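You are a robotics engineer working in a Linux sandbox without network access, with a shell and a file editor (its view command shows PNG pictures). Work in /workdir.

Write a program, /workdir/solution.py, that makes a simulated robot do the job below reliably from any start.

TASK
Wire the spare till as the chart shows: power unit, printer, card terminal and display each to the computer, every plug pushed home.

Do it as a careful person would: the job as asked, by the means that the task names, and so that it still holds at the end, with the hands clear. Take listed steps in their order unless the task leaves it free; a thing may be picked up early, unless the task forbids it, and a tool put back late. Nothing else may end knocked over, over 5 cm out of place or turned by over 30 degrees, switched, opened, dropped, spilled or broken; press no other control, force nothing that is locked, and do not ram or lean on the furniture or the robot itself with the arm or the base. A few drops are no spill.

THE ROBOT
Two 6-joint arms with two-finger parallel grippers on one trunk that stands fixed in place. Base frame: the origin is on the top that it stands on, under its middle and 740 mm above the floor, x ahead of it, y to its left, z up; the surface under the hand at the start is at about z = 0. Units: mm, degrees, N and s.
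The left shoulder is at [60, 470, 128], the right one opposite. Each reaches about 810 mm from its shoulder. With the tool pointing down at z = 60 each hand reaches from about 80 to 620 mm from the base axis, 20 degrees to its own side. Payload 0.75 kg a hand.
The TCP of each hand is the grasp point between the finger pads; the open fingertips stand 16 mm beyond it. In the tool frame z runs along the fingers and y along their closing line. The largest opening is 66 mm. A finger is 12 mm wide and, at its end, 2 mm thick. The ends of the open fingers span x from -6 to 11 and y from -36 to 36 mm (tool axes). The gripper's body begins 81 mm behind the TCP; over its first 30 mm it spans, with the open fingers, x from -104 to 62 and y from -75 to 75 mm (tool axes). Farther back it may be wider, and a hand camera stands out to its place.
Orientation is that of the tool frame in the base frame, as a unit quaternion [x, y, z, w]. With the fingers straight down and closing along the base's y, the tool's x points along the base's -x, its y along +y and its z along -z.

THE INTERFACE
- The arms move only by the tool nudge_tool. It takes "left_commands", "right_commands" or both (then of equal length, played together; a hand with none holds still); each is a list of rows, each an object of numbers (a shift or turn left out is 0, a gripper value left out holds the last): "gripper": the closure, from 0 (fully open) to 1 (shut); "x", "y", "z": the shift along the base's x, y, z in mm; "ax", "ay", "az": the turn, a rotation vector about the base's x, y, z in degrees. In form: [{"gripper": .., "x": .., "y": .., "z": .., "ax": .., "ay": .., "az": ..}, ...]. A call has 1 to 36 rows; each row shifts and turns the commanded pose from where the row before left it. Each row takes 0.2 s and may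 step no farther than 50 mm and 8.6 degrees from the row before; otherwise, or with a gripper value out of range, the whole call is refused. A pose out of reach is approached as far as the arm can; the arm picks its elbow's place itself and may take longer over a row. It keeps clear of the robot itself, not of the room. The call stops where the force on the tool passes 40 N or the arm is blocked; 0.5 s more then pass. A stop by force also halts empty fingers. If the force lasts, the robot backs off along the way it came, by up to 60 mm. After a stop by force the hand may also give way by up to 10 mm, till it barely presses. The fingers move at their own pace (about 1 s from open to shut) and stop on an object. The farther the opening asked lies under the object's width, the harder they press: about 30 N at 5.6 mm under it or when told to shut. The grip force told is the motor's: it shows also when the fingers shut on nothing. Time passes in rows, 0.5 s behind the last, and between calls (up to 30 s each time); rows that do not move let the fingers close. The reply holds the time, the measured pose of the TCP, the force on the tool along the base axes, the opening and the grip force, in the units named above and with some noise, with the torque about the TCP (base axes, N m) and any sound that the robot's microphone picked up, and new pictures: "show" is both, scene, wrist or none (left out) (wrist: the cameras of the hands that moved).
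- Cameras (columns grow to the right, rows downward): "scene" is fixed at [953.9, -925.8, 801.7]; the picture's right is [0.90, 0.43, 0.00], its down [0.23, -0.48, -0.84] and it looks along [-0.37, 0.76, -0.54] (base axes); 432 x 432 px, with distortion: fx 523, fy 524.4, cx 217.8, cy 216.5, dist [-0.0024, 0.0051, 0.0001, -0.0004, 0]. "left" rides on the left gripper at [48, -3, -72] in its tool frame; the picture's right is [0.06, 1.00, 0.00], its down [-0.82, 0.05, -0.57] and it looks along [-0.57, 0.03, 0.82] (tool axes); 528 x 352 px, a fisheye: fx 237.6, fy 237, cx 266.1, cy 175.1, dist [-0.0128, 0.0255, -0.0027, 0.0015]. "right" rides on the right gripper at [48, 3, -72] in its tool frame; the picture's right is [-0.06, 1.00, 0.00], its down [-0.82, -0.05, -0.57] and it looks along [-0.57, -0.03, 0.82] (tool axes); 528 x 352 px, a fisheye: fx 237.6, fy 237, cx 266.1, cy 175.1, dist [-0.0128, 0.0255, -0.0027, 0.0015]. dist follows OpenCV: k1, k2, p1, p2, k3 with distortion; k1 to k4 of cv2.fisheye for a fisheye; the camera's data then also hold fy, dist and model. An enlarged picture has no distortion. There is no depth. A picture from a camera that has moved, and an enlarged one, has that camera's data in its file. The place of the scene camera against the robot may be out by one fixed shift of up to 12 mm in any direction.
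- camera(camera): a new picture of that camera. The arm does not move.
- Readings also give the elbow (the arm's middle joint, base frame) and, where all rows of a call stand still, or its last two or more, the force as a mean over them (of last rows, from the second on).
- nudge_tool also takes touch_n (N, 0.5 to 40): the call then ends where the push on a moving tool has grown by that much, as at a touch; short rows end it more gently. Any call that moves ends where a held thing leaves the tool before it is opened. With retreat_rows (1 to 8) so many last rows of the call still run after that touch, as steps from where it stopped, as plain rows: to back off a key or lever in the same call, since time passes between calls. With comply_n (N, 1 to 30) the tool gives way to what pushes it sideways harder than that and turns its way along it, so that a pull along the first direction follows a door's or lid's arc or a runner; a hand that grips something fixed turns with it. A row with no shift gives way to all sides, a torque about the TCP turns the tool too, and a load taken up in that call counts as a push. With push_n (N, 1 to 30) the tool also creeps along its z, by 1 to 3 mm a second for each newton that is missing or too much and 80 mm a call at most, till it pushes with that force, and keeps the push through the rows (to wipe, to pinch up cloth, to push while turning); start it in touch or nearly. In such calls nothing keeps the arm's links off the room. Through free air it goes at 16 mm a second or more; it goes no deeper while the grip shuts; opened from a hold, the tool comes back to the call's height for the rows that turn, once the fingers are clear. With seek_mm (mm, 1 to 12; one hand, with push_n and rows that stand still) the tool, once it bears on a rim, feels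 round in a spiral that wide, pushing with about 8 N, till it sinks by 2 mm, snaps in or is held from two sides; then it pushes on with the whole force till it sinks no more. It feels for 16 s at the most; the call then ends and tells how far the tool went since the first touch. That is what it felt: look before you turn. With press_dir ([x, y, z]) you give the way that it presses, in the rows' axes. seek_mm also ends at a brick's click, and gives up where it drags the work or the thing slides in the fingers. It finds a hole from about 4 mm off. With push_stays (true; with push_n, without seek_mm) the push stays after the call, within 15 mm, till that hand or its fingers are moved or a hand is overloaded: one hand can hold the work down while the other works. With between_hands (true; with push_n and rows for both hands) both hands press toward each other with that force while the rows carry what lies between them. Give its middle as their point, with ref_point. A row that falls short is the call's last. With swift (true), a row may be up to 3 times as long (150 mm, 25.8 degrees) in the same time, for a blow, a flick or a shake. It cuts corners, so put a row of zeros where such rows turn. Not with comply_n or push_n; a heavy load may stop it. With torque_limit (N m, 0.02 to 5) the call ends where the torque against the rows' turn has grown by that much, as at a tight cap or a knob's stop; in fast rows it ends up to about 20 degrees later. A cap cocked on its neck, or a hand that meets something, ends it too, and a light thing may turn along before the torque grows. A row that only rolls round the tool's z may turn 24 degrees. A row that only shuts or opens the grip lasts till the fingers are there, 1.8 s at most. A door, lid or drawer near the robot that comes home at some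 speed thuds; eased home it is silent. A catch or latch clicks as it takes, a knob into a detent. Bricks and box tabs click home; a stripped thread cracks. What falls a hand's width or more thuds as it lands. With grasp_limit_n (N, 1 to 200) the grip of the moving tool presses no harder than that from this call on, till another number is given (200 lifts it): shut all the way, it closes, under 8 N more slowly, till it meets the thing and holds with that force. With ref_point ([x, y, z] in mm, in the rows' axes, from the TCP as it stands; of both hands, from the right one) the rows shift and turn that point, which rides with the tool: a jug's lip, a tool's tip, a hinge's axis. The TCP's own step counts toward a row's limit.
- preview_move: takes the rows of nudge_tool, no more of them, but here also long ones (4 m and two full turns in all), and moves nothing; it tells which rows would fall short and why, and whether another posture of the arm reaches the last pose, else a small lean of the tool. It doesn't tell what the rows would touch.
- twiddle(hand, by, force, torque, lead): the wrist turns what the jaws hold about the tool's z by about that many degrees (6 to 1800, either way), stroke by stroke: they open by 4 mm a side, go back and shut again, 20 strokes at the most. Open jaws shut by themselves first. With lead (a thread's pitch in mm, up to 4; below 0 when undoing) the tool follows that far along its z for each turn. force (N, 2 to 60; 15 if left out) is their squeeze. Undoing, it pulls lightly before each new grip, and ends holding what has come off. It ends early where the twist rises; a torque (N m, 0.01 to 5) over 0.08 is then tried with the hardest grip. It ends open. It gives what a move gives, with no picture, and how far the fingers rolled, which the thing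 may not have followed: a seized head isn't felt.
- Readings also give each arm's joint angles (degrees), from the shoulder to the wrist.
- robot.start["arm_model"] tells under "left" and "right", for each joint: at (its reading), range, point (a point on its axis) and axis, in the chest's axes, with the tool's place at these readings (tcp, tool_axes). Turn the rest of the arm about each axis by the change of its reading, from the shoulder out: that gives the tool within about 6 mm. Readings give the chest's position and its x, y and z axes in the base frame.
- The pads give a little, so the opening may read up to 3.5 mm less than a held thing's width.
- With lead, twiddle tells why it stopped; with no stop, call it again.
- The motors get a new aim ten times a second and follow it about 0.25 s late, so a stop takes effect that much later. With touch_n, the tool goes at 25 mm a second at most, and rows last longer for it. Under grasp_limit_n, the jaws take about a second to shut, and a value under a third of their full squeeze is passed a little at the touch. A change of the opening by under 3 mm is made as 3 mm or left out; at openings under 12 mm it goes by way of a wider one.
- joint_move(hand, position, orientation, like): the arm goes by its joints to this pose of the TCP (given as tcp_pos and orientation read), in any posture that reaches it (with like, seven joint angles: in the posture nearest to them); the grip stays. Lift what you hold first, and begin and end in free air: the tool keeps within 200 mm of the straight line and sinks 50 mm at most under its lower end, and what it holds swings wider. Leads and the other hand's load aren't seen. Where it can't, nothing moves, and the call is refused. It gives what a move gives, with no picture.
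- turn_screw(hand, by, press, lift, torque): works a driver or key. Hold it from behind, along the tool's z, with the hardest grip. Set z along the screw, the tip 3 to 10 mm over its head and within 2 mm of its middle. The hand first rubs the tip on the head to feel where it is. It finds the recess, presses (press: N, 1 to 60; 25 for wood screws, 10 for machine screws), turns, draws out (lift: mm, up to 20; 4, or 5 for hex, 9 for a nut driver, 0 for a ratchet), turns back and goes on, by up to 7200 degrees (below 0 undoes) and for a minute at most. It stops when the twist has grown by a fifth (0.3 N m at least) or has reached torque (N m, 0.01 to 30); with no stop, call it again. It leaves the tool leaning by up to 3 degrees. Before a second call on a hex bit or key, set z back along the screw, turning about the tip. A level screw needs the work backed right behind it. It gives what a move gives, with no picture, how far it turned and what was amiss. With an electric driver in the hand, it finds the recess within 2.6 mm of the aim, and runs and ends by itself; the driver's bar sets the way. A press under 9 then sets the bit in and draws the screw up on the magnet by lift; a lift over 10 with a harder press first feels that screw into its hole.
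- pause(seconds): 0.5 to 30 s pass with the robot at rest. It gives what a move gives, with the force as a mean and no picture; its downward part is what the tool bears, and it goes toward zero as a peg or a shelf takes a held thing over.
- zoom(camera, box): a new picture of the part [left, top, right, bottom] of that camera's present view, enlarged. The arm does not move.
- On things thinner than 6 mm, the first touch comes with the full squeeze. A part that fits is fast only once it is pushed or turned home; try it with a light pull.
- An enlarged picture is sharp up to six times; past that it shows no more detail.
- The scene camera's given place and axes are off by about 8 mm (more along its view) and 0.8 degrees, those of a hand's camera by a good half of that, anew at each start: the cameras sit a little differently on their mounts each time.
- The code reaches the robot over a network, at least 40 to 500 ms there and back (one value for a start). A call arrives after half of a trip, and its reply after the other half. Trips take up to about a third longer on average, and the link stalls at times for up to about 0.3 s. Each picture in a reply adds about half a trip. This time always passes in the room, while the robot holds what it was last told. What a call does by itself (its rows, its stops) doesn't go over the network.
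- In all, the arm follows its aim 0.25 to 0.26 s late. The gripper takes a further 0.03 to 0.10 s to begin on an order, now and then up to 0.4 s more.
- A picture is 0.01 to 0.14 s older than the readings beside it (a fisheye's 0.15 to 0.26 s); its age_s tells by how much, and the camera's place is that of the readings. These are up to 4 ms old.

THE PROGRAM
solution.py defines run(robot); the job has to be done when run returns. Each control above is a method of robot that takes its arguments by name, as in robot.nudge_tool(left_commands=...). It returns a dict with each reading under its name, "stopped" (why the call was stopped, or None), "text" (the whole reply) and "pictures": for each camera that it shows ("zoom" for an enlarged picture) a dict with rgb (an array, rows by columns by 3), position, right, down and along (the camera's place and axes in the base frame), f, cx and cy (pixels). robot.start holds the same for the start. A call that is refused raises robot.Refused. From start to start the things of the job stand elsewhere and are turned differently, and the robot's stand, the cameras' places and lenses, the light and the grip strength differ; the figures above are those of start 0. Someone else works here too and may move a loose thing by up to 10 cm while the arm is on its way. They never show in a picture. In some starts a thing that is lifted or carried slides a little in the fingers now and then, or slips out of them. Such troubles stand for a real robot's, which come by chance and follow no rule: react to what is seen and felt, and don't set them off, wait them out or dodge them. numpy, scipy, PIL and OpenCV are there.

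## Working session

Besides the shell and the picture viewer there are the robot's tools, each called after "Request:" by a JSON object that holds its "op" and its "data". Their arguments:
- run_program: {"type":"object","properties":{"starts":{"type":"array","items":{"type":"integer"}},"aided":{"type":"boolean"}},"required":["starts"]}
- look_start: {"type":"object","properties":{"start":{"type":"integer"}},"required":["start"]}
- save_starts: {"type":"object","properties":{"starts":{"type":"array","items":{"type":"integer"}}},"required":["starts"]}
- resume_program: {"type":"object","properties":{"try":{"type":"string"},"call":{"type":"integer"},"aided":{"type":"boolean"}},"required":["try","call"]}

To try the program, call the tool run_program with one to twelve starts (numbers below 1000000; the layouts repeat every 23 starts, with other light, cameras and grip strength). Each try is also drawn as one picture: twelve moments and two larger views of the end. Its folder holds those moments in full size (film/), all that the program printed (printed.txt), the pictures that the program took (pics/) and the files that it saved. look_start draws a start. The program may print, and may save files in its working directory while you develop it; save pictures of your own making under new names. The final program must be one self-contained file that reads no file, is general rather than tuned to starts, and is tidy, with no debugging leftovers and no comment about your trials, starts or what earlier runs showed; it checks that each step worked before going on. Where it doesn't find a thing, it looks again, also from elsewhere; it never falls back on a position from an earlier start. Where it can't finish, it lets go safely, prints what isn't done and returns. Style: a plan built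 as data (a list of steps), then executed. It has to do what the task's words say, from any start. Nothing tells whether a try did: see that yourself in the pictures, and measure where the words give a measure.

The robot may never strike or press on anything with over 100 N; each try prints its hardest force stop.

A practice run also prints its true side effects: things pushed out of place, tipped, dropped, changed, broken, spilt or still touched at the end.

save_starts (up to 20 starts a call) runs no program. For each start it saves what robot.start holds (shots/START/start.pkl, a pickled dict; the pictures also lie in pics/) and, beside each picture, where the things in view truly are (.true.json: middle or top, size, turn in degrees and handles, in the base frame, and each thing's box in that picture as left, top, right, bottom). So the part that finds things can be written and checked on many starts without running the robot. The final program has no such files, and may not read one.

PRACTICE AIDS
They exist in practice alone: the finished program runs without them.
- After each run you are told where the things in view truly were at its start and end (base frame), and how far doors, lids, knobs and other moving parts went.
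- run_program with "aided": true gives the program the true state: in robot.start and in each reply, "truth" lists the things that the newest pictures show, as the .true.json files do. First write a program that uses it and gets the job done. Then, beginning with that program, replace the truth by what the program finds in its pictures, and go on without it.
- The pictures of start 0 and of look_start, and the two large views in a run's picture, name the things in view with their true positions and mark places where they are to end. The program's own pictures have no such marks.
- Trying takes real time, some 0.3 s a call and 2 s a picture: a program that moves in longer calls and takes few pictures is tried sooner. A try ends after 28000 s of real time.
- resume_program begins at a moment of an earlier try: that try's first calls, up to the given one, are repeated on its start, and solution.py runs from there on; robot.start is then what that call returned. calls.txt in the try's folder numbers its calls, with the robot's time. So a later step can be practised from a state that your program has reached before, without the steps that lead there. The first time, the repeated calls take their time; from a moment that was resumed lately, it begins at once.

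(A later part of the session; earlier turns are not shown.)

```bash
cd /workdir/dev; cat src/c_rig.py src/d_bench.py
```

```text
# --------------------------------------------------------------------------------------------- arms

FULL_GAP = 66.0
STIFFNESS = np.array([72, 400, 300, 50, 130, 12])  # of the joints, in N m a radian
WAIST_TORQUE = 8.5  # N m
LAG_SPREAD = np.array([.1, .5, .2, .15, .15, .1])
AIM_SCATTER = np.array([.45, .45, .45, .05, .05, .05])  # what a call adds to the aim by chance
FINGER_BOX, WIDE_BOX = [146, 20, 386, 260], [116, 10, 416, 290]


class Arm:
    """An arm's readings, its aim, and what has been learnt of its errors."""

    def __init__(self, side, start):
        self.side = side
        self.offsets = np.zeros(6)  # true less read joint angles
        self.lag = np.array([[-.2, .5, -.3, -.3, -.3, -.2], [.2, 2.1, .7, .3, .3, .2]])  # after rising, after falling
        self.doubt = np.diag(np.r_[LAG_SPREAD, LAG_SPREAD, np.zeros(6)] ** 2)  # covariance of the lags and the aim
        self.read(start)
        self.set_aim(self.reading, 8)
        self.lens = start["pictures"][side]
        self.gains = white_gains(self.lens["rgb"])
        self.mount = inverse(self.pose) @ camera_pose(self.lens)
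        self.rest = np.array([45 * SIDES[side], -12, 95, 0, 95, 0.0])

    def set_aim(self, aim, doubt):
        self.aim = aim
        self.doubt[12:], self.doubt[:, 12:] = 0, 0
        self.doubt[12:, 12:] = np.diag((doubt * AIM_SCATTER) ** 2)

    def read(self, reply):
        told = frame(Rotation.from_quat(reply[self.side + "_orientation"]), reply[self.side + "_tcp_pos"])
        joints = np.delete(reply[self.side + "_joint angles"], 2) * JOINT_SIGNS[self.side]
        J = jacobian(self.side, joints)
        self.reading = joints + np.linalg.solve(J.T @ J + 2 * np.eye(6), J.T @ step_between(tool_at(self.side, joints), told))
        self.gap, self.squeeze = reply[self.side + "_grip_width"], reply[self.side + "_finger_force"]
        self.force = np.array(reply[self.side + "_ft_force"])

    @property
    def joints(self):
        return self.reading + self.offsets

    @property
    def pose(self):
        return tool_at(self.side, self.joints)

    def joint_room(self, joints):
        """Degrees left to the nearest joint limit, or to a wrist that is too straight."""
        read = joints - self.offsets
        return np.minimum(np.minimum(read - JOINT_LOW, JOINT_HIGH - read).min(-1), joints[..., 4] - 15)

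    def reach_room(self, tool):
        return FULL_REACH - length(wrist_of(self.side, tool))

    def course(self, start, end, pace):
        """Joint angles, row by row, that swing the fingers round the shoulder from one posture to another."""
        a, b = tool_at(self.side, [start, end])[:, :3, 3] - shoulder(self.side)
        rows = int(np.ceil(max(length(b - a) / pace, np.abs(end - start).max() / min(7.5, pace), 1)))
        t = np.linspace(0, 1, rows + 1)[1:, None]
        joints = start + t * (end - start)
        a, b = (np.array([length(p[:2]), np.arctan2(p[1], p[0]), p[2]]) for p in (a, b))
        radius, angle, z = (a + t * (b - a)).T
        tools = tool_at(self.side, joints)
        tools[:, :3, 3] = shoulder(self.side) + np.stack([radius * np.cos(angle), radius * np.sin(angle), z], 1)
        return joints + wrap(joints_for(self.side, tools) - joints)

    def aims_for(self, course):
        """Aims that make up for each joint's lag, and the way each joint moves last."""
        here, way, aims = self.reading, np.zeros(6), []
        for goal in course - self.offsets:
            moving = np.abs(goal - here) > 0.04
            way = np.where(moving, np.sign(goal - here), way)
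            here = np.where(moving, goal, here)
            aims.append(goal - (self.lag[0] * (1 + way) + self.lag[1] * (1 - way)) / 2)
        return np.array(aims), way

    def learn(self, way, moved):
        """A Kalman filter for the lags and the aim, fed by the joints that slid to rest."""
        change = np.diag((LAG_SPREAD * min(0.05 + np.abs(moved).max() / 40, 1)) ** 2)
        self.doubt[:12, :12] += np.kron([[1, 0.6], [0.6, 1]], change)
        H = np.c_[np.diag(way > 0), np.diag(way < 0), np.linalg.pinv(jacobian(self.side, self.aim))][way != 0]
        surprise = (self.reading - self.aim)[way != 0] - H[:, :12] @ self.lag.ravel()
        gain = self.doubt @ H.T @ inverse(H @ self.doubt @ H.T + 0.05 ** 2 * np.eye(len(H)))
        self.doubt -= gain @ H @ self.doubt
        self.lag += (gain[:12] @ surprise).reshape(2, 6)
        self.aim = self.aim + np.linalg.pinv(jacobian(self.side, self.aim)) @ gain[12:] @ surprise

    def box_round(self, point, radius):
        """The part of the hand camera's fisheye picture that shows a ball."""
        local = apply(inverse(self.pose @ self.mount), point)
        off_axis = np.arctan2(length(local[:2]), local[2])
        middle = unit(local[:2]) * off_axis * self.lens["f"] + [self.lens["cx"], self.lens["cy"]]
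        half = int(np.clip(self.lens["f"] * np.arctan2(radius, length(local)), 45, 140))
        u, v = np.clip(middle, half, np.array(np.shape(self.lens["rgb"])[1::-1]) - half).astype(int).tolist()
        return [u - half, v - half, u + half, v + half]


class Rig:
    """Moves the arms and takes the pictures."""

    def __init__(self, robot):
        self.robot = robot
        self.arms = [Arm(side, robot.start) for side in SIDES]
        self.scene = robot.start["pictures"]["scene"]
        self.scene_pose, self.scene_gains = camera_pose(self.scene), white_gains(self.scene["rgb"])
        self.sounds = ""

    def call(self, control, **arguments):
        reply = getattr(self.robot, control)(**arguments)
        for arm in self.arms:
            arm.read(reply)
        self.sounds += str(reply.get("heard", ""))
        return reply

    def heard(self, sound):
        return sound in self.sounds

    def fix_aim(self, arm):
        """Rows only shift the aim, and it strays, so it is set outright now and then. Needs free air."""
        aim = arm.reading - arm.lag.mean(0)
        tool = tool_at(arm.side, aim)
        try:
            reply = self.call("joint_move", hand=arm.side, position=tool[:3, 3].tolist(),
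                              orientation=Rotation.from_matrix(tool[:3, :3]).as_quat().tolist(),
                              like=np.insert(aim * JOINT_SIGNS[arm.side], 2, 0).tolist())
        except self.robot.Refused:
            return
        arm.set_aim(*((arm.reading, 8) if reply["stopped"] else (aim, 1)))

    def play(self, aims, still=1):
        """Plays equally many joint aims for each arm as rows. Tells why it stopped, if it did."""
        rows = {arm: [] for arm in aims}
        for goals in zip(*aims.values()):
            goals = np.clip(goals, JOINT_LOW + 0.3, JOINT_HIGH - 0.3)
            steps = np.array([step_between(*tool_at(arm.side, [arm.aim, goal])) for arm, goal in zip(aims, goals)])
            turned = np.abs(goals - [arm.aim for arm in aims]).max()
            parts = int(max(length(steps[:, :3]).max() / 45, length(steps[:, 3:]).max() / 8.2, turned / 3 - 4)) + 1
            for arm, goal in zip(aims, goals):
                tools = tool_at(arm.side, np.linspace(arm.aim, goal, parts + 1))
                rows[arm] += [dict(zip(("x", "y", "z", "ax", "ay", "az"), step_between(A, B).tolist()))
                              for A, B in zip(tools, tools[1:])]
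                arm.aim = goal
        rows = {arm.side + "_commands": its + [{"x": 0}] * still for arm, its in rows.items()}
        for first in range(0, max(map(len, rows.values())), 36):
            stopped = self.call("nudge_tool", **{name: its[first:first + 36] for name, its in rows.items()})["stopped"]
            for arm in aims:
                arm.doubt[12:, 12:] += np.diag(AIM_SCATTER ** 2)
            if stopped:
                for arm in aims:
                    arm.set_aim(arm.reading, 8)
                return stopped
        return None

    def follow(self, courses, still=1):
        """Moves arms along courses of true joint angles through free air, and learns their lag."""
        before = {arm: arm.reading for arm in courses}
        planned = {arm: arm.aims_for(np.asarray(course)) for arm, course in courses.items()}
        stopped = self.play({arm: aims for arm, (aims, _) in planned.items()}, still)
        if stopped:
            raise Trouble(stopped)
        for arm, (_, way) in planned.items():
            if np.abs(arm.reading - arm.aim).max() > 12:
                raise Trouble("the arm is kept off its course")
            moved = arm.reading - before[arm]
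            telling = (np.abs(moved) > 0.06) & ((way == 0) | (len(courses[arm]) == 1))
            arm.learn(np.where(telling, np.sign(moved), way), moved)

    def glide(self, arm, tools, pace=10, still=1):
        """Moves through free air to a pose, or through several."""
        stops = [arm.joints, *joints_for(arm.side, tools).reshape(-1, 6)]
        self.follow({arm: np.concatenate([arm.course(a, b, pace) for a, b in zip(stops, stops[1:])])}, still)

    def settle(self, arm, tool, point, tolerance):
        """Brings a frame on the tool within a tolerance along and about its axes, sparing the sticky shoulder."""
        self.glide(arm, tool, 5)
        goal = tool @ point
        weigh = np.kron(np.eye(2), goal[:3, :3].T) / np.array(tolerance)[:, None]
        for _ in range(4):
            miss = weigh @ step_between(arm.pose @ point, goal)
            if np.abs(miss).max() < 1:
                return
            J = weigh @ jacobian(arm.side, arm.joints, point)
            for reluctance in (1e6, 1.0):
                step = np.linalg.solve(J.T @ J + np.diag([0.1, reluctance, 0.1, 0.1, 0.1, 0.1]), J.T @ miss)
                if np.abs(miss - J @ step).max() < 0.8:
                    break
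            self.follow({arm: [arm.joints + step]})

    def press(self, arm, tool, point, force, rows=2):
        """Aims at a pose, and so far beyond that the soft joints exert a force at a frame on the tool.

        The arm counts as blocked when its waist lags too far, so the other joints take over from there.
        """
        joints = joints_for(arm.side, tool)
        levers = np.degrees(jacobian(arm.side, joints, point)[:3].T) / 1000
        excess = levers[0] @ force - np.clip(levers[0] @ force, -WAIST_TORQUE, WAIST_TORQUE)
        if excess:
            sideways = (tool @ point)[:3, Y]
            force = force - sideways * np.clip(excess / (levers[0] @ sideways), -12, 12)
        aim = arm.aims_for(joints[None])[0][0] + np.degrees(levers @ force / STIFFNESS)
        return self.play({arm: np.linspace(arm.aim, aim, rows + 1)[1:]}, 0)

    def sink(self, arm, depth):
        """Lets a tool that is on its way down go on by that much, or until it rests lightly on something."""
        for _ in range(round(depth / 4)):
            before = arm.pose
            step = joints_for(arm.side, shift(z=-4) @ before) - joints_for(arm.side, before)
            self.play({arm: [arm.aim + step]})
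            if (before - arm.pose)[2, 3] < 1.6:
                self.play({arm: [arm.aim - step]}, 0)
                return

    def open(self, arms, gap):
        closure = float(np.clip(1 - gap / FULL_GAP, 0, 1))
        if self.call("nudge_tool", **{arm.side + "_commands": [{"gripper": closure}] for arm in arms})["stopped"]:
            for arm in arms:
                arm.set_aim(arm.reading, 8)

    def hand_view(self, arm, box):
        view = View(self.robot.zoom(camera=arm.side, box=box)["pictures"]["zoom"], arm.gains, arm.pose @ arm.mount)
        rings = apply(arm.pose, finger_rings(arm.gap))
        view.hidden = view.cover([np.r_[a, b] for finger in rings for a, b in zip(finger, finger[1:])], 2)
        return view

    def in_scene(self, points):
        local = apply(inverse(self.scene_pose), points)
        return (np.abs(local[..., :2]) * self.scene["f"] < local[..., 2:] * (len(self.scene["rgb"]) / 2 - 6)).all(-1)

    def scene_view(self, zone):
        """The scene camera's view of a convex zone, put together from enlarged pictures."""
        rows, columns = np.shape(self.scene["rgb"])[:2]
        whole = View({"rgb": np.zeros((4 * rows, 4 * columns, 3)), **{k: 4 * self.scene[k] for k in ("f", "cx", "cy")}},
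                     1, self.scene_pose)
        wanted = whole.cover([zone])[::4, ::4]
        whole.hidden[:] = 1
        for i, j in product(range(4), repeat=2):
            box = [j * columns // 4, i * rows // 4, (j + 1) * columns // 4, (i + 1) * rows // 4]
            if wanted[box[1]:box[3], box[0]:box[2]].mean() < 0.01:
                continue
            tile = View(self.robot.zoom(camera="scene", box=box)["pictures"]["zoom"], self.scene_gains, whole.pose)
            ratio = tile.focal / whole.focal
            corners = (np.array([[0, 0], tile.img.shape[1::-1]]) - tile.centre) / ratio + whole.centre
            (left, top), (right, bottom) = np.clip(corners + [[0], [1.5]], 0, [4 * columns, 4 * rows]).astype(int)
            uv = np.stack(np.meshgrid(range(left, right), range(top, bottom)), -1)
            whole.img[top:bottom, left:right] = cv2.remap(
                tile.img, ((uv - whole.centre) * ratio + tile.centre).astype(np.float32), None, cv2.INTER_LINEAR,
                borderMode=cv2.BORDER_REPLICATE)
            whole.hidden[top:bottom, left:right] = 0
        return whole


# -------------------------------------------------------------------------------------------- bench

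HAND_SIGHT = 340.0  # how far off a hand's camera still places things well

Socket = namedtuple("Socket", "colour device")
Sighting = namedtuple("Sighting", "arm reading local mark")  # a mark is a socket, or a ray of the scene camera


class Bench:
    """Where things are. The row's x points out of the devices' faces and its y runs along them."""

    def __init__(self, rig):
        self.rig = rig
        self.row = self.first_row = self.chart = None
        self.along = {Socket(colour, "computer"): (i - 1.5) * SOCKET_PITCH for i, colour in enumerate(COLOURS)}
        self.sightings, self.errors = [], np.zeros(21)
        self.filled = set()
        self.plugs, self.cords, self.laid = [], {}, {}

    def local(self, points):
        return apply(inverse(self.row), points)

    def sockets(self, colour):
        """A lead's sockets, first that of the plug which lies on the left when both point at the row."""
        sockets = [Socket(colour, "computer"), Socket(colour, DEVICES[colour])]
        if sockets[1] not in self.along:
            raise Trouble(f"the {DEVICES[colour]} has not been found")
        return sorted(sockets, key=self.along.get)

    def loose(self, colour):
        return 2 - sum(socket.colour == colour for socket in self.filled)

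    def socket_pose(self, socket):
        return self.row @ flat(0, self.along[socket], SOCKET_Z, 180)

    def seated_pose(self, socket):
        return self.socket_pose(socket) @ shift(-BODY[socket.colour][0])

    @property
    def cramped(self):
        """Whether the printer's lead, once plugged in, crosses the strip of table that both arms reach."""
        return self.local([0, 0, 0])[1] - self.along[Socket("blue", "computer")] < 45

    def on_table(self, points):
        x, y, _ = np.moveaxis(self.local(points), -1, 0)
        return (x > np.where(np.abs(y) > ROW_HALF, -320, -12)) & (x < TABLE_FRONT + 30) & (np.abs(y) < TABLE_HALF)

    def in_sight(self, points):
        """Whether the scene camera sees these points."""
        lines = points[..., None, :] + np.arange(1, 8)[:, None] / 40 * (self.rig.scene_pose[:3, 3] - points[..., None, :])
        return self.rig.in_scene(points) & (clearance(self.housings(), lines) > 12)

    def housings(self):
        places = {"computer": 0.0, **{s.device: y for s, y in self.along.items() if s.device != "computer"}}
        boxes = [(y, box) for device, y in places.items() for box in HOUSINGS[device]]
        if len(places) < len(HOUSINGS):
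            boxes.append((0.0, (0, 150, 420, 138)))
        return [(self.row @ shift(-(near + far) / 2, y), np.array([(far - near) / 2, half, top]))
                for y, (near, far, half, top) in boxes]

    def obstacles(self):
        boxes = self.housings() + [(shift(), np.array([42, 42, 170])), (shift(), np.array([25, 25, 900]))]
        boxes += [(self.seated_pose(s) @ shift(-5), BODY[s.colour] + [5, 0, 0]) for s in self.filled]
        if self.chart is not None:
            boxes.append((self.chart, np.array([8, CHART_HALF, CHART_TOP])))
        return boxes

    def note(self, arm, view, point, mark):
        reading = None if arm is None else arm.reading
        self.sightings.append(Sighting(arm, reading, apply(inverse(view.pose), point), mark))
        if isinstance(mark, Socket):
            self.along.setdefault(mark, self.local(point)[1])

    def note_labels(self, arm, view):
        """Takes the labels on the row's line for those of the computer or of their colour's device."""
        for colour in COLOURS:
            if arm is None:
                points, slack = find_labels(view, colour, yaw_of(self.row) + 180, (8, 8, 1, .3, .3, 2)), 20
            else:
                points, slack = find_labels(view, colour, yaw_of(self.row) + 180, (8, 8, 8, 3, 3, 3)), 60
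                points = [point for point in points if length(point - view.pose[:3, 3]) < HAND_SIGHT]
            x, y, _ = self.local(np.reshape(points, (-1, 3))).T
            for socket in (Socket(colour, "computer"), Socket(colour, DEVICES[colour])):
                if socket in self.along:
                    misses = np.hypot(x, y - self.along[socket])
                else:
                    misses = np.where((np.abs(y) > 145) & (np.abs(y) < ROW_HALF), np.abs(x), np.inf)
                if misses.min(initial=np.inf) < slack:
                    self.note(arm, view, points[misses.argmin()], socket)
        self.calibrate()
        view.pose = self.rig.scene_pose if arm is None else arm.pose @ arm.mount

    def scene_ray(self, point):
        return unit(apply(inverse(self.rig.scene_pose), point))

    def calibrate(self):
        """Fits the scene camera's error, both arms' joint offsets and the row to all sightings."""
        if not self.sightings:
            return
        told, arms = camera_pose(self.rig.scene), self.rig.arms
        loose = [socket for socket in self.along if socket.device != "computer"]
        local = np.array([s.local for s in self.sightings])
        sight, distance = unit(local), length(local)

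        def unpack(x):
            return (told @ twist(x[:6]), x[6:18].reshape(2, 6), self.first_row @ flat(x[18], x[19], 0, x[20]),
                    {**self.along, **dict(zip(loose, x[21:]))})

        def misses(x):
            scene, offsets, row, along = unpack(x)
            cameras, marks = np.tile(scene, (len(local), 1, 1)), []
            for arm, its in zip(arms, offsets):
                own = [i for i, s in enumerate(self.sightings) if s.arm is arm]
                readings = np.reshape([self.sightings[i].reading for i in own], (-1, 6))
                cameras[own] = tool_at(arm.side, readings + its) @ arm.mount
            for s in self.sightings:
                if isinstance(s.mark, Socket):
                    marks.append(apply(row, [0, along[s.mark], SOCKET_Z + LABEL_UP]))
                else:
                    ray = scene[:3, :3] @ s.mark
                    marks.append(scene[:3, 3] + ray * (LYING_Z - scene[2, 3]) / ray[2])
            miss = apply(inverse(cameras), np.array(marks)[:, None])[:, 0] - local
            farther = np.sum(miss * sight, 1)
            return np.r_[(miss - farther[:, None] * sight).ravel(), farther / (1.2 + (distance / 110) ** 2)]

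        x = np.r_[self.errors, [self.along[socket] for socket in loose]]
        spread = [12, 12, 18, .6, .6, .6] + 2 * [.85, .45, .55, 2.3, 1.1, 2.5] + [40, 40, 5] + len(loose) * [1e4]
        for scale in (8, 3, 1.2):
            x = solve(misses, x, spread, scale, 1)
        self.errors = x[:21]
        self.rig.scene_pose, (arms[0].offsets, arms[1].offsets), self.row, self.along = unpack(x)

    def hide_devices(self, view, grow):
        solids = [apply(T, np.maximum(CORNERS * half, [-1e3, -1e3, 0])) for T, half in self.housings()]
        view.hidden |= view.cover([corners - 8 * self.row[:3, 0] for corners in solids])
        solids = [apply(self.socket_pose(socket), LABEL_OUTLINE[0]) for socket in self.along]
        solids += [apply(self.seated_pose(s) @ shift(-5), CORNERS * (BODY[s.colour] + [5, 0, 0])) for s in self.filled]
        view.hidden |= view.cover(solids, grow)

    def table_view(self):
        return self.rig.scene_view(apply(self.row, lattice((-20, TABLE_FRONT + 25), (-560, 560), (0, 40))))

    def forget_leads(self):
        self.plugs, self.cords = [], {colour: np.zeros((0, 3)) for colour in COLOURS}

    def cord_points(self, view, colour, within):
        """What a view shows of a lead. One that is plugged in sags from its sockets to the table."""
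        uv = np.argwhere(view.coloured(colour))[:, ::-1]
        points = view.at_height(uv, CORD_Z)
        for _ in range(0 if self.loose(colour) else 4):
            points = view.at_height(uv, np.interp(self.local(points)[:, :1], (45, 170), (SOCKET_Z, CORD_Z)))
        return 2 * np.unique((points[within(points)] / 2).round(), axis=0)

    def note_leads(self, view, colour, sight):
        """Adds the cords that a view shows, and the loose plugs of one colour."""
        def within(points):
            return self.on_table(points) & (length(points - view.pose[:3, 3]) < sight)

        self.hide_devices(view, 5)
        for each in COLOURS:
            self.cords[each] = np.r_[self.cords[each], self.cord_points(view, each, within)]
        self.plugs += [plug for plug in find_plugs(view, colour, within)
                       if all(length(plug[:3, 3] - known[:3, 3]) > 22 for known in self.plugs)]
        del self.plugs[self.loose(colour):]

    def clutter(self, colour):
        """A tree of the points where other leads lie, and of where cords come out of sockets."""
        points = [self.laid.get(each, cord) if len(cord) < 200 else cord for each, cord in self.cords.items() if each != colour]
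        points += [apply(self.socket_pose(socket), lattice(range(-90, 0, 5), [0], [0])) for socket in self.filled]
        return cKDTree(np.concatenate(points)[:, :2])

    def trace(self, colour):
        """A tree of a loose lead's points, the run of cord from each to the nearer plug, and which that is."""
        cord = self.cords[colour]
        if len(cord) < 50:
            return None
        thickest = cord[cKDTree(cord).query_ball_point(cord, 9, return_length=True).argmax()]
        ends = [plug[:3, 3] for plug in self.plugs] or [thickest]
        tree = cKDTree(np.r_[ends, 4 * np.unique((cord / 4).round(), axis=0)] * [1, 1, 0])
        run, _, end = dijkstra(tree.sparse_distance_matrix(tree, 26).tocsr(), indices=range(len(ends)),
                               min_only=True, return_predecessors=True)
        return tree, run, end

    def bend(self, colour, slack=0):
        """The frame at a loose lead's middle, with its x towards the plugs. With slack, one side may be unseen."""
        cord, trace = self.cords[colour], self.trace(colour)
        if trace is None:
            return None
        off = np.abs(trace[1] - HALF_LEAD)
        middle = trace[0].data[off.argmin()]
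        distances = length(cord - middle)
        ways = unit(cord - middle)[(distances > 14) & (distances < 28)]
        cut_off = off.min() >= slack and length(ways.sum(0)) >= 0.9 * len(ways)
        return None if off.min() > 70 or cut_off else flat(*middle, bearing(cord[distances < 90].mean(0) - middle))

    def overhangs(self, colour):
        trace = self.trace(colour)
        return trace is not None and self.local(trace[0].data[trace[1] < HALF_LEAD])[:, 0].max() > TABLE_FRONT + 20

    def snag(self, view, colour):
        """How badly a lead would catch on others if lifted: a little under them, a lot if wound round them."""
        trace, snag = self.trace(colour), 0
        for other in set(COLOURS) - {colour} if trace else ():
            tree, run, end = trace
            under, over = (tree.query(find_crossings(view, *pair))[1] for pair in ((colour, other), (other, colour)))
            wound = any(run[o] < run[u] - 8 and (end[o] == end[u] or run[u] > HALF_LEAD - 25) for u in under for o in over)
            snag += np.sum(run[under] > 35) + 10 * wound
        return snag

    def shows_plug(self, view, socket):
        top = apply(self.seated_pose(socket), lattice(range(-10, 11, 5), (-4, 0, 4), [LYING_Z]))
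        return sample(view.coloured(socket.colour), view.project(top), 0).mean() > 0.3
```

```bash
cd /workdir/dev; cat src/e_grips.py
```

```text
# ------------------------------------------------------------------------------------ choosing grips

PAD = shift(3.5, 0, 12)  # the middle of what the fingertips grip, in the tool's frame
REAR = -9.0  # where a plug is gripped to be pushed in, from its middle
HOVER = 42.0
SAG = 2.5  # how far a plug's tip dips as the arm gives under the push
UNREADY = 1.5  # the cost of a plug that has to be moved before it can be plugged in
SPOT_AXES = range(-195, -44, 15), range(-300, 301, 15), range(-110, 111, 10)  # x, y and yaw before a socket

# How the hand stands to a plug. Roll and skew only serve to reach it: the jaws turn the plug as they shut.
Grip = namedtuple("Grip", "along heading lean roll skew")
# How a socket is served: the arm, its wrist's roll, the leans with their costs, and the cost of each spot.
Entry = namedtuple("Entry", "arm roll leans readiness")
Move = namedtuple("Move", "arm socket plug grip spots")  # with no spots, the plug goes into its socket


def jaw_gap(colour, grip):
    return 2 * BODY[colour][1] + 13 + np.abs(grip.skew) / 3


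def above_table(tool, gap, room=1.3):
    """The pose, raised as far as keeps the fingertips off the table."""
    lowest = apply(tool, finger_rings(gap)[:, 0].reshape(-1, 3))[..., 2].min(-1)
    return shift(z=np.maximum(room - lowest, 0)) @ tool


def gripping(colour, plug, grip):
    """The tool's pose to take a plug that lies on the table."""
    tool = plug @ shift(grip.along) @ turn(Z, grip.skew) @ turn(X, grip.roll) @ pointing_down(grip.heading, grip.lean)
    return above_table(tool @ inverse(PAD), 2 * BODY[colour][1] + 10)


def hold_of(colour, grip):
    """The tool's pose in the frame of the plug, once the jaws have shut."""
    return shift(z=-LYING_Z) @ gripping(colour, shift(z=LYING_Z), grip._replace(roll=0, skew=0))


def tip_of(colour):
    return shift(BODY[colour][0] + TIP[colour][0])


def options(*choices):
    return np.array(list(product(*choices)), float).T


def shortfall(room, enough):
    """A cost that grows from 0 at enough room to 1 at none, and steeply beyond."""
    return np.maximum(1 - room / enough, 0) ** 2 + 10 * np.maximum(-room / enough, 0)


def best_entry(bench, arm, socket, hold):
    """How a held plug is best tilted about its tip to go in, what that costs, and the wrist's roll there."""
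    pitch, roll = options(range(-6, 7), range(-20, 21, 5) if socket.colour == "red" else [0])
    tilts = turn(Y, pitch - SAG) @ turn(X, roll)
    outside, home = (bench.socket_pose(socket) @ shift(depth) @ tilts @ inverse(tip_of(socket.colour)) @ hold
                     for depth in (-1, TIP[socket.colour][0]))
    joints = joints_for(arm.side, home)
    room = arm_clearance(bench.obstacles(), arm.side, joints, 2 * BODY[socket.colour][1])
    cost = (shortfall(room, 6) + shortfall(arm.reach_room(outside), 8) + shortfall(arm.joint_room(joints) - 1, 6)
            + (pitch / 3) ** 2 + np.abs(roll) / 50)
    return cost.min(), tilts[cost.argmin()], joints[cost.argmin(), 5]


def sprung(plugs, mates, side):
    """Plugs that lie free, turned as far as their springy cord turns them against the table's friction."""
    chord = (plugs - mates)[..., :2, 3]
    splay = 1.35 * np.degrees(np.arcsin(np.clip((length(chord) - LEAD_WIDTH) / 400, 0, 1)))
    off = wrap(bearing(chord) + side * (splay - 90) - yaw_of(plugs))
    return plugs @ turn(Z, off - np.clip(off, -25, 25))


def nearness(tree, points, reach):
    """From 1 on one of the tree's points to 0 that far from all of them."""
    return np.maximum(1 - tree.query(points[..., :2], distance_upper_bound=np.max(reach))[0] / reach, 0) ** 2


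class Router:
    """Finds the next move that brings a lead's plugs nearer to their sockets. Costs count in extra moves."""

    def __init__(self, bench, colour, chance):
        self.bench, self.colour, self.chance = bench, colour, chance
        self.boxes = bench.obstacles()
        left, right = bench.sockets(colour)
        self.mate, self.side = {left: right, right: left}, {left: 1, right: -1}
        self.entries = {socket: self.find_entry(socket) for socket in (left, right) if socket not in bench.filled}
        self.others = bench.clutter(colour)

    def strain(self, arm, tool):
        """Joint angles for a pose near the table, and the cost of being close to the arm's limits there."""
        joints = joints_for(arm.side, tool)
        reach = arm.reach_room(shift(z=15) @ tool) - 2
        return joints, 0.5 * (shortfall(reach, 14) + shortfall(arm.joint_room(joints) - 1, 6))

    def crowding(self, arm, joints):
        return 0.5 * shortfall(arm_clearance(self.boxes, arm.side, joints, 2 * BODY[self.colour][1] + 18) - 2, 8)

    def find_entry(self, socket):
        choices = []
        for arm, lean in product(self.bench.rig.arms, range(-20, 15, 2)):
            cost, _, roll = best_entry(self.bench, arm, socket, hold_of(self.colour, Grip(REAR, 0, lean, 0, 0)))
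            choices.append((cost + abs(lean) / 100, arm, lean, roll))
        least, arm, best, roll = min(choices, key=lambda choice: choice[0])
        if least > 4:
            raise Trouble("neither hand reaches the socket")
        leans = {lean: cost - least for cost, its, lean, _ in choices if its is arm and cost < least + 0.5}
        x, y, yaw = np.meshgrid(*SPOT_AXES, indexing="ij")
        spots = self.bench.socket_pose(socket) @ flat(x, y, LYING_Z - SOCKET_Z, yaw)
        readiness = np.full(x.shape, UNREADY)
        for lean in {best, min(leans)}:
            joints, cost = self.strain(arm, gripping(self.colour, spots, Grip(REAR, 0, lean, 0, 0)))
            cost += leans[lean]
            better = (cost < readiness) & (np.abs(joints[..., 5] - roll) < 150)
            cost[better] += self.crowding(arm, joints[better])
            readiness[better] = np.minimum(cost, readiness)[better]
        return Entry(arm, roll, leans, gaussian_filter(readiness, (0.7, 0.7, 1.2)))

    def clutter(self, plugs):
        points = apply(plugs, lattice((-26, REAR, 6, 22), [0], [0]))
        return nearness(self.others, points, [22, 36, 26, 20]) @ [0.6, 2.5, 1, 0.5]

    def to_go(self, socket, plugs):
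        """The cost of getting a plug that lies like this into its socket."""
        entry, local = self.entries[socket], inverse(self.bench.socket_pose(socket)) @ plugs.reshape(-1, 4, 4)
        x, y, yaw = place = local[:, 0, 3], local[:, 1, 3], yaw_of(local)
        index = [(value - axis.start) / axis.step for value, axis in zip(place, SPOT_AXES)]
        cost = map_coordinates(entry.readiness, index, order=1, cval=UNREADY) + np.hypot(x + 70, y) / 600 + np.abs(yaw) / 400
        beyond = np.maximum(stretch(entry.arm.side, plugs) - 650, 0)
        return cost.reshape(plugs.shape[:-2]) + beyond / 80 + self.clutter(plugs)

    def afterwards(self, first, plugs):
        """The same for the lead's other plug, once the first is in."""
        second, seated = self.mate[first], self.bench.seated_pose(first)
        local = apply(inverse(seated), plugs[..., :3, 3])
        hemmed_in = np.clip((55 - self.side[second] * local[..., 1]) / 35, 0, 1.5)
        dragged = np.maximum(length(local) - 260, 0) / 100
        return self.to_go(second, sprung(plugs, seated, self.side[second])) + hemmed_in + dragged

    def outlook(self, plugs):
        """The cost of finishing the lead, with its loose plugs given by their sockets."""
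        if len(plugs) == 1:
            (socket, plug), = plugs.items()
            return self.afterwards(self.mate[socket], plug)
        return np.minimum(*(self.to_go(a, plugs[a]) + self.afterwards(a, plugs[b]) for a, b in permutations(plugs)))

    def lay_costs(self, lays):
        return self.outlook({socket: lays @ shift(0, side * LEAD_WIDTH / 2, LYING_Z) for socket, side in self.side.items()})

    def loose_plugs(self):
        """The loose plugs by their sockets, such that the lead does not cross itself."""
        def crossing(plugs):
            return sum(side * apply(inverse(a), b[:3, 3])[1] for side, a, b in zip((1, -1), plugs, plugs[::-1]))

        return dict(zip(self.entries, min(permutations(self.bench.plugs), key=crossing)))

    def spots(self, socket):
        """Places to put a socket's plug down, with their costs."""
        plugs, mate, side = self.loose_plugs(), self.mate[socket], self.side[socket]
        x, y, yaw = options((62, 78, 95, 115, 140), range(-400, 401, 16), range(60, 301, 12))
        spots = self.bench.row @ flat(x, y, LYING_Z, yaw)
        spots = spots[clearance(self.boxes, apply(spots, [[-30, 0, 0], [0, 0, 0], [28, 0, 0]])) > 25]
        if mate in plugs:
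            cost = self.outlook({socket: sprung(spots, plugs[mate], side), mate: sprung(plugs[mate], spots, -side)})
            cost += np.maximum(length((spots - plugs[mate])[:, :3, 3]) - 240, 0) / 100
        else:
            cost = self.outlook({socket: spots})
        cord, way = self.bench.cords[self.colour], inverse(plugs[socket]) @ spots
        own = cKDTree(cord[length(cord - plugs[socket][:3, 3]) > 40, :2])
        cost += 0.4 * nearness(own, spots[:, :3, 3], 30) + length(way[:, :3, 3]) / 1000 + np.abs(yaw_of(way)) / 800
        return spots, cost + self.chance(len(spots))

    def set_down(self, arm, hold, wrist_roll, spots, spot_costs):
        """The best pose in which to let go of a held plug, with its cost."""
        rolls = np.array([0, -12, 12, -24, 24])
        tools = above_table(spots[:, None] @ turn(X, rolls) @ hold, 2 * BODY[self.colour][1] + 10, 2)
        joints, cost = self.strain(arm, tools)
        cost += spot_costs[:, None] + (rolls / 40) ** 2 + shortfall(170 - np.abs(joints[..., 5] - wrist_roll), 20)
        best = np.argsort(cost, axis=None)[:150]
        cost = cost.ravel()[best] + self.crowding(arm, joints.reshape(-1, 6)[best])
        return cost.min(), tools.reshape(-1, 4, 4)[best[cost.argmin()]]

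    def best_grip(self, arm, plug, along, heading, lean):
        roll, skew = options((0, -5, 5, -10, 10), (0, -9, 9, -18, 18, -27, 27))
        joints, cost = self.strain(arm, gripping(self.colour, plug, Grip(along, heading, lean, roll, skew)))
        cost += self.crowding(arm, joints) + 0.3 * (roll / 10) ** 2 + 0.2 * (skew / 18) ** 2
        i = cost.argmin()
        return cost[i] + self.chance(1)[0], Grip(along, heading, lean, roll[i], skew[i]), joints[i, 5]

    def moves(self, socket, plugs, detour):
        """The ways to take a socket's plug, to plug it in or to put it elsewhere, each with its cost."""
        entry, plug, mate = self.entries[socket], plugs[socket], self.mate[socket]
        rest = self.afterwards(socket, plugs[mate]) if mate in plugs else 0
        for lean, extra in entry.leans.items():
            cost, grip, roll = self.best_grip(entry.arm, plug, REAR, 0, lean)
            if cost < 0.6 + detour and abs(roll - entry.roll) < 190:
                yield cost + extra + rest + 0.6 * (grip.roll / 10) ** 2, Move(entry.arm, socket, plug, grip, None)
        spots = self.spots(socket)
        for arm, heading, lean in product(self.bench.rig.arms, (0, 180), (-37, -25, -12, 0, 12, 25, 37)):
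            cost, grip, roll = self.best_grip(arm, plug, -2, heading, lean)
            if cost < 1:
                onward = self.set_down(arm, hold_of(self.colour, grip), roll, *spots)[0]
                if onward < 12:
                    yield detour + cost + onward + 0.25 * (lean / 37) ** 2, Move(arm, socket, plug, grip, spots)

    def next_move(self, detour):
        """The best move, given the cost of one that does not plug in."""
        plugs = self.loose_plugs()
        moves = [move for socket in plugs for move in self.moves(socket, plugs, detour)]
        return min(moves, key=lambda move: move[0])[1] if moves else None


# ------------------------------------------------------------------------------------- carrying leads

FINGERTIP, PINCH_GAP = shift(3.5, 0, 16), 18.0

# In the frame of a slack lead, which is between its plugs: its points, and the way of its bend as it is laid.
SLACK_LEAD = np.r_[lattice(range(25, -201, -15), (-25, 25), [0]), lattice([-222], (-15, 15), [0])]
LAYING = shift([38, 38, -20, -90, -148, -194, -220, -BEND_BACK], 0, [305, 250, 218, 180, 138, 90, 45, 8])
LIFTING = shift([0, 0, 25, 70, 110], 0, [0, HOVER, 140, 230, 305])  # from where the bend lay

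# A hold on a cord: where, how its normal is turned from the lead's heading, how the hand stands, and the lift.
Pinch = namedtuple("Pinch", "cost arm spot off heading lean lift")
Haul = namedtuple("Haul", "cost pinch lay swing laying final")


def cheapest(hauls):
    return min((haul for haul in hauls if haul.cost < 12), key=lambda haul: haul.cost, default=None)


def within_reach(arm, tools):
    """The poses, tilted about the fingertips towards the shoulder as far as the arm's reach demands."""
    points = (tools @ FINGERTIP)[..., :3, 3]
    pivot = flat(*np.moveaxis(points, -1, 0), bearing(points - shoulder(arm.side)))
    local, tilt = inverse(pivot) @ tools, np.zeros(tools.shape[:-2])
    for _ in range(14):
        tilt += np.clip((14 - arm.reach_room(pivot @ turn(Y, -tilt) @ local)) / 3.7, 0, 8)
    return pivot @ turn(Y, -tilt) @ local


def pinching(arm, places, heading, lean):
    """The tool's poses to hold a cord at these frames. It leans less once it is well off the table."""
    lean = lean * np.interp(places[..., 2, 3], (60, 250), (1, 0.25))
    return within_reach(arm, places @ pointing_down(heading, lean) @ inverse(FINGERTIP))


class Hauler:
    """Plans how a whole lead is lifted by its bend and laid down slack, clear of the others."""

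    def __init__(self, bench, colour, chance):
        self.bench, self.colour, self.chance = bench, colour, chance
        self.boxes, self.others = bench.obstacles(), bench.clutter(colour)

    def way_costs(self, arm, tools):
        """The cost of following poses, which run along the last of their axes."""
        joints = joints_for(arm.side, tools)
        steps = np.diff(joints, axis=-2)
        cost = 0.5 * (shortfall(arm.reach_room(tools), 8) + shortfall(arm.joint_room(joints) - 1, 8)
                      + shortfall(np.minimum(85 - np.abs(joints[..., 3]), joints[..., 4] - 25), 15)).max(-1)
        cost += 9 * (np.abs(steps).max((-1, -2), initial=0) > 90)
        fair = cost < 2
        passed = np.concatenate([joints, *(joints[..., 1:, :] - share * steps for share in (0.33, 0.67))], -2)[fair]
        cost[fair] += 0.5 * shortfall(arm_clearance(self.boxes, arm.side, passed, PINCH_GAP) - 3, 12).max(-1)
        return cost

    def pinch_costs(self, arm, lifts):
        """For the ways of lifting a cord, the costs and poses of each stand of the hand, and those stands."""
        heading, lean = options((-90, 90), range(-48, 49, 12))
        tools = pinching(arm, lifts[:, None], heading[:, None], lean[:, None])
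        roll = np.degrees(np.arcsin(tools[:, :, 0, 2, Y]))
        cluttered = nearness(self.others, apply(lifts[:, 0], lattice((-10, 0, 10), [0], [0])), 16).sum(-1)
        cost = self.way_costs(arm, tools) + (roll / 22) ** 4 + (roll / 40) ** 2 + 0.25 * (lean / 48) ** 2
        return cost + cluttered[:, None], tools, heading, lean

    def pieces(self, points):
        """About each of these points: the cord's middle, its bearing, and a cost if it is not a single line."""
        cord = self.bench.cords[self.colour]
        pieces = [cord[length(cord - point) < 12] for point in points]
        _, sizes, axes = np.linalg.svd([np.cov(piece.T, bias=True) + np.eye(3) / 9 for piece in pieces])
        return np.array([piece.mean(0) for piece in pieces]), bearing(axes[:, 0]), 3 * (sizes[:, 1] / sizes[:, 0]) ** 2

    def pinches(self, arm, bend):
        """The arm's best holds near the bend, with the camera on either side."""
        cord = self.bench.cords[self.colour]
        near = cord[length(cord - bend[:3, 3]) < 22]
        spots, bearings, extra = self.pieces(near[np.argsort(near @ bend[:3, Y])][::len(near) // 8 + 1])
        offs = (bearings - yaw_of(bend)) % 180 - 90
        lifts = flat(*spots.T[:2], 0, yaw_of(bend))[:, None] @ LIFTING @ turn(Z, offs)[:, None]
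        points, aloft = lifts[..., :3, 3], np.array([[0], [0], [0.5], [1], [1]])
        outward = (points - shoulder(arm.side)) * [1, 1, 0]
        points -= aloft * np.maximum(length(outward) - 670, 0)[..., None] * unit(outward)
        if self.bench.local(bend[:3, 3])[0] > 0:
            points += aloft * np.maximum(75 - self.bench.local(points)[..., :1], 0) * self.bench.row[:3, X]
        cost, tools, heading, lean = self.pinch_costs(arm, lifts)
        cost = np.where(cost < 1.5, cost, np.inf)
        cost += (extra + length(spots - bend[:3, 3]) / 80 + (offs / 100) ** 2 + self.chance(len(spots)))[:, None]
        for way in (-90, 90):
            i, j = np.unravel_index(np.where(heading == way, cost, np.inf).argmin(), cost.shape)
            if np.isfinite(cost[i, j]):
                yield Pinch(cost[i, j], arm, spots[i], offs[i], heading[j], lean[j], tools[i, j])

    def tugs(self, wanted):
        """Each arm's best way to draw the cord, held near a point, to open table on its own side."""
        bench, cord = self.bench, self.bench.cords[self.colour]
        cord = cord[bench.local(cord)[:, 0] < TABLE_FRONT - 8]
        for plug in bench.plugs:
            cord = cord[length(cord - plug[:3, 3]) > 45]
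        if len(cord) < 50:
            return
        spots, bearings, extra = self.pieces(cord[::len(cord) // 70 + 1])
        x = bench.local(spots)[:, :1]
        inward = np.clip(x + 115 - bench.local(wanted)[0], 90, 140) - x
        for arm in bench.rig.arms:
            along = np.clip(bench.local(shoulder(arm.side) / 2)[1] - bench.local(wanted)[1], -70, 70)
            steps = shift(inward * [0, 0, 0.5, 1, 1], along * np.array([0, 0, 0, 1, 1]), [0, HOVER, 60, 60, 8])
            places = bench.row @ steps @ inverse(bench.row) @ flat(*spots.T[:2], 0, bearings + 90)[:, None]
            cost, tools, heading, lean = self.pinch_costs(arm, places)
            cost = np.where(cost < 1.5, cost, np.inf)
            cost += (extra + length(spots - wanted) / 150 + self.chance(len(spots)))[:, None]
            i, j = np.unravel_index(cost.argmin(), cost.shape)
            pinch = Pinch(cost[i, j], arm, spots[i], 0, heading[j], lean[j], tools[i, j, :2])
            yield Haul(pinch.cost, pinch, None, tools[i, j, 2:4], tools[i, j, 4:], False)

    def lays(self):
        """Places where the lead can lie, with the cost of what it lies on and of hanging over the edge."""
        x, y, yaw = options(range(-220, 201, 15), range(-620, 621, 20), range(0, 360, 15))
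        lays = self.bench.row @ flat(x, y, 0, yaw)[(x > 0) | (np.abs(y) > ROW_HALF)]
        x, y, _ = np.moveaxis(self.bench.local(apply(lays, [[35, 0, 0], [-BEND_BACK, 0, 0]])), -1, 0)
        margins = np.minimum(TABLE_FRONT - x, TABLE_HALF - 25 - np.abs(y))
        fits = (margins > [55, -55]).all(1) & (x > -280).all(1)
        lays, overhang = lays[fits], np.maximum(15 - margins[fits, 1], 0)
        points = apply(lays, SLACK_LEAD)
        free = (clearance(self.boxes, points) > 15) & (clearance(self.boxes, apply(lays, [[35, 0, 20]])) > 42)
        for side in SIDES:
            free &= length((points - shoulder(side))[..., :2]).min(1) > 140
        return lays[free], (overhang / 200 + nearness(self.others, points, 20).mean(1))[free]

    def swing(self, arm, ends):
        """The ends of a swing, raised so that the hanging plugs pass over the devices, and its cost."""
        ways = []
        for rise in (0, 40, 80, 120):
            raised = within_reach(arm, shift(z=rise) @ ends)
            joints = arm.course(*joints_for(arm.side, raised), 25)
            plugs = apply(tool_at(arm.side, joints), FINGERTIP[None, :3, 3]) - [0, 0, BEND_BACK + 25]
            room = min(arm_clearance(self.boxes, arm.side, joints, 0).min(), clearance(self.boxes, plugs).min() - 15)
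            ways.append((0.3 * (shortfall(room, 20) + shortfall(arm.joint_room(joints).min(), 8)) + rise / 400, raised))
            if room > 20:
                break
        return min(ways, key=lambda way: way[0])

    def layings(self, pinch, lays, costs, final):
        """The best ways to lay the lead from this hold."""
        arm, best = pinch.arm, np.argsort(costs)[:80]
        places = lays[best, None] @ LAYING @ turn(Z, pinch.off)
        tangent = pointing_down(pinch.heading, pinch.lean)[Y, :3]
        for share in (1, 0.3):
            tools = pinching(arm, places, pinch.heading, share * pinch.lean)
            astray = (inverse(places) @ tools)[..., :3, :3] @ tangent
            cost = (pinch.cost + costs[best] + self.way_costs(arm, tools) + 0.5 * astray[:, -1, 2] ** 2
                    + (wrap(bearing(astray) - 90) ** 2).max(1) / 50 ** 2)
            for i in np.argsort(cost)[:6]:
                extra, swing = self.swing(arm, np.array([pinch.lift[-1], tools[i, 0]]))
                yield Haul(cost[i] + extra, pinch, lays[best[i]], swing, tools[i], final[best[i]])

    def hauls(self, bend, goal_costs, relay_cost):
        """Ways straight to where the goal costs least, or to where the other hand can take the lead on."""
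        lays, costs = self.lays()
        goals, bends = costs + goal_costs(lays) + self.chance(len(lays)), lays @ shift(-BEND_BACK)
        effort = {arm: sum((np.maximum(stretch(arm.side, T) - 600, 0) / 150) ** 4 + shortfall(stretch(arm.side, T) - 120, 100)
                           for T in (lays @ LAYING[0], bends)) for arm in self.bench.rig.arms}
        for arm, other in permutations(effort):
            pinches = list(self.pinches(arm, bend))
            shared = (effort[arm] < 1) & (stretch(other.side, bends) < 730) & bool(pinches)
            relayed = np.where(shared, costs + relay_cost + (goals + effort[other]).min(), np.inf)
            relayed[shared] += 1.5 * self.pinch_costs(other, bends[shared, None])[0].min(1)
            relayed += np.maximum(stretch(other.side, bends) - 600, 0) / 300 + nearness(self.others, bends[:, :3, 3], 40)
            for pinch in pinches:
                yield from self.layings(pinch, lays, np.minimum(goals, relayed) + effort[arm], goals < relayed)
```

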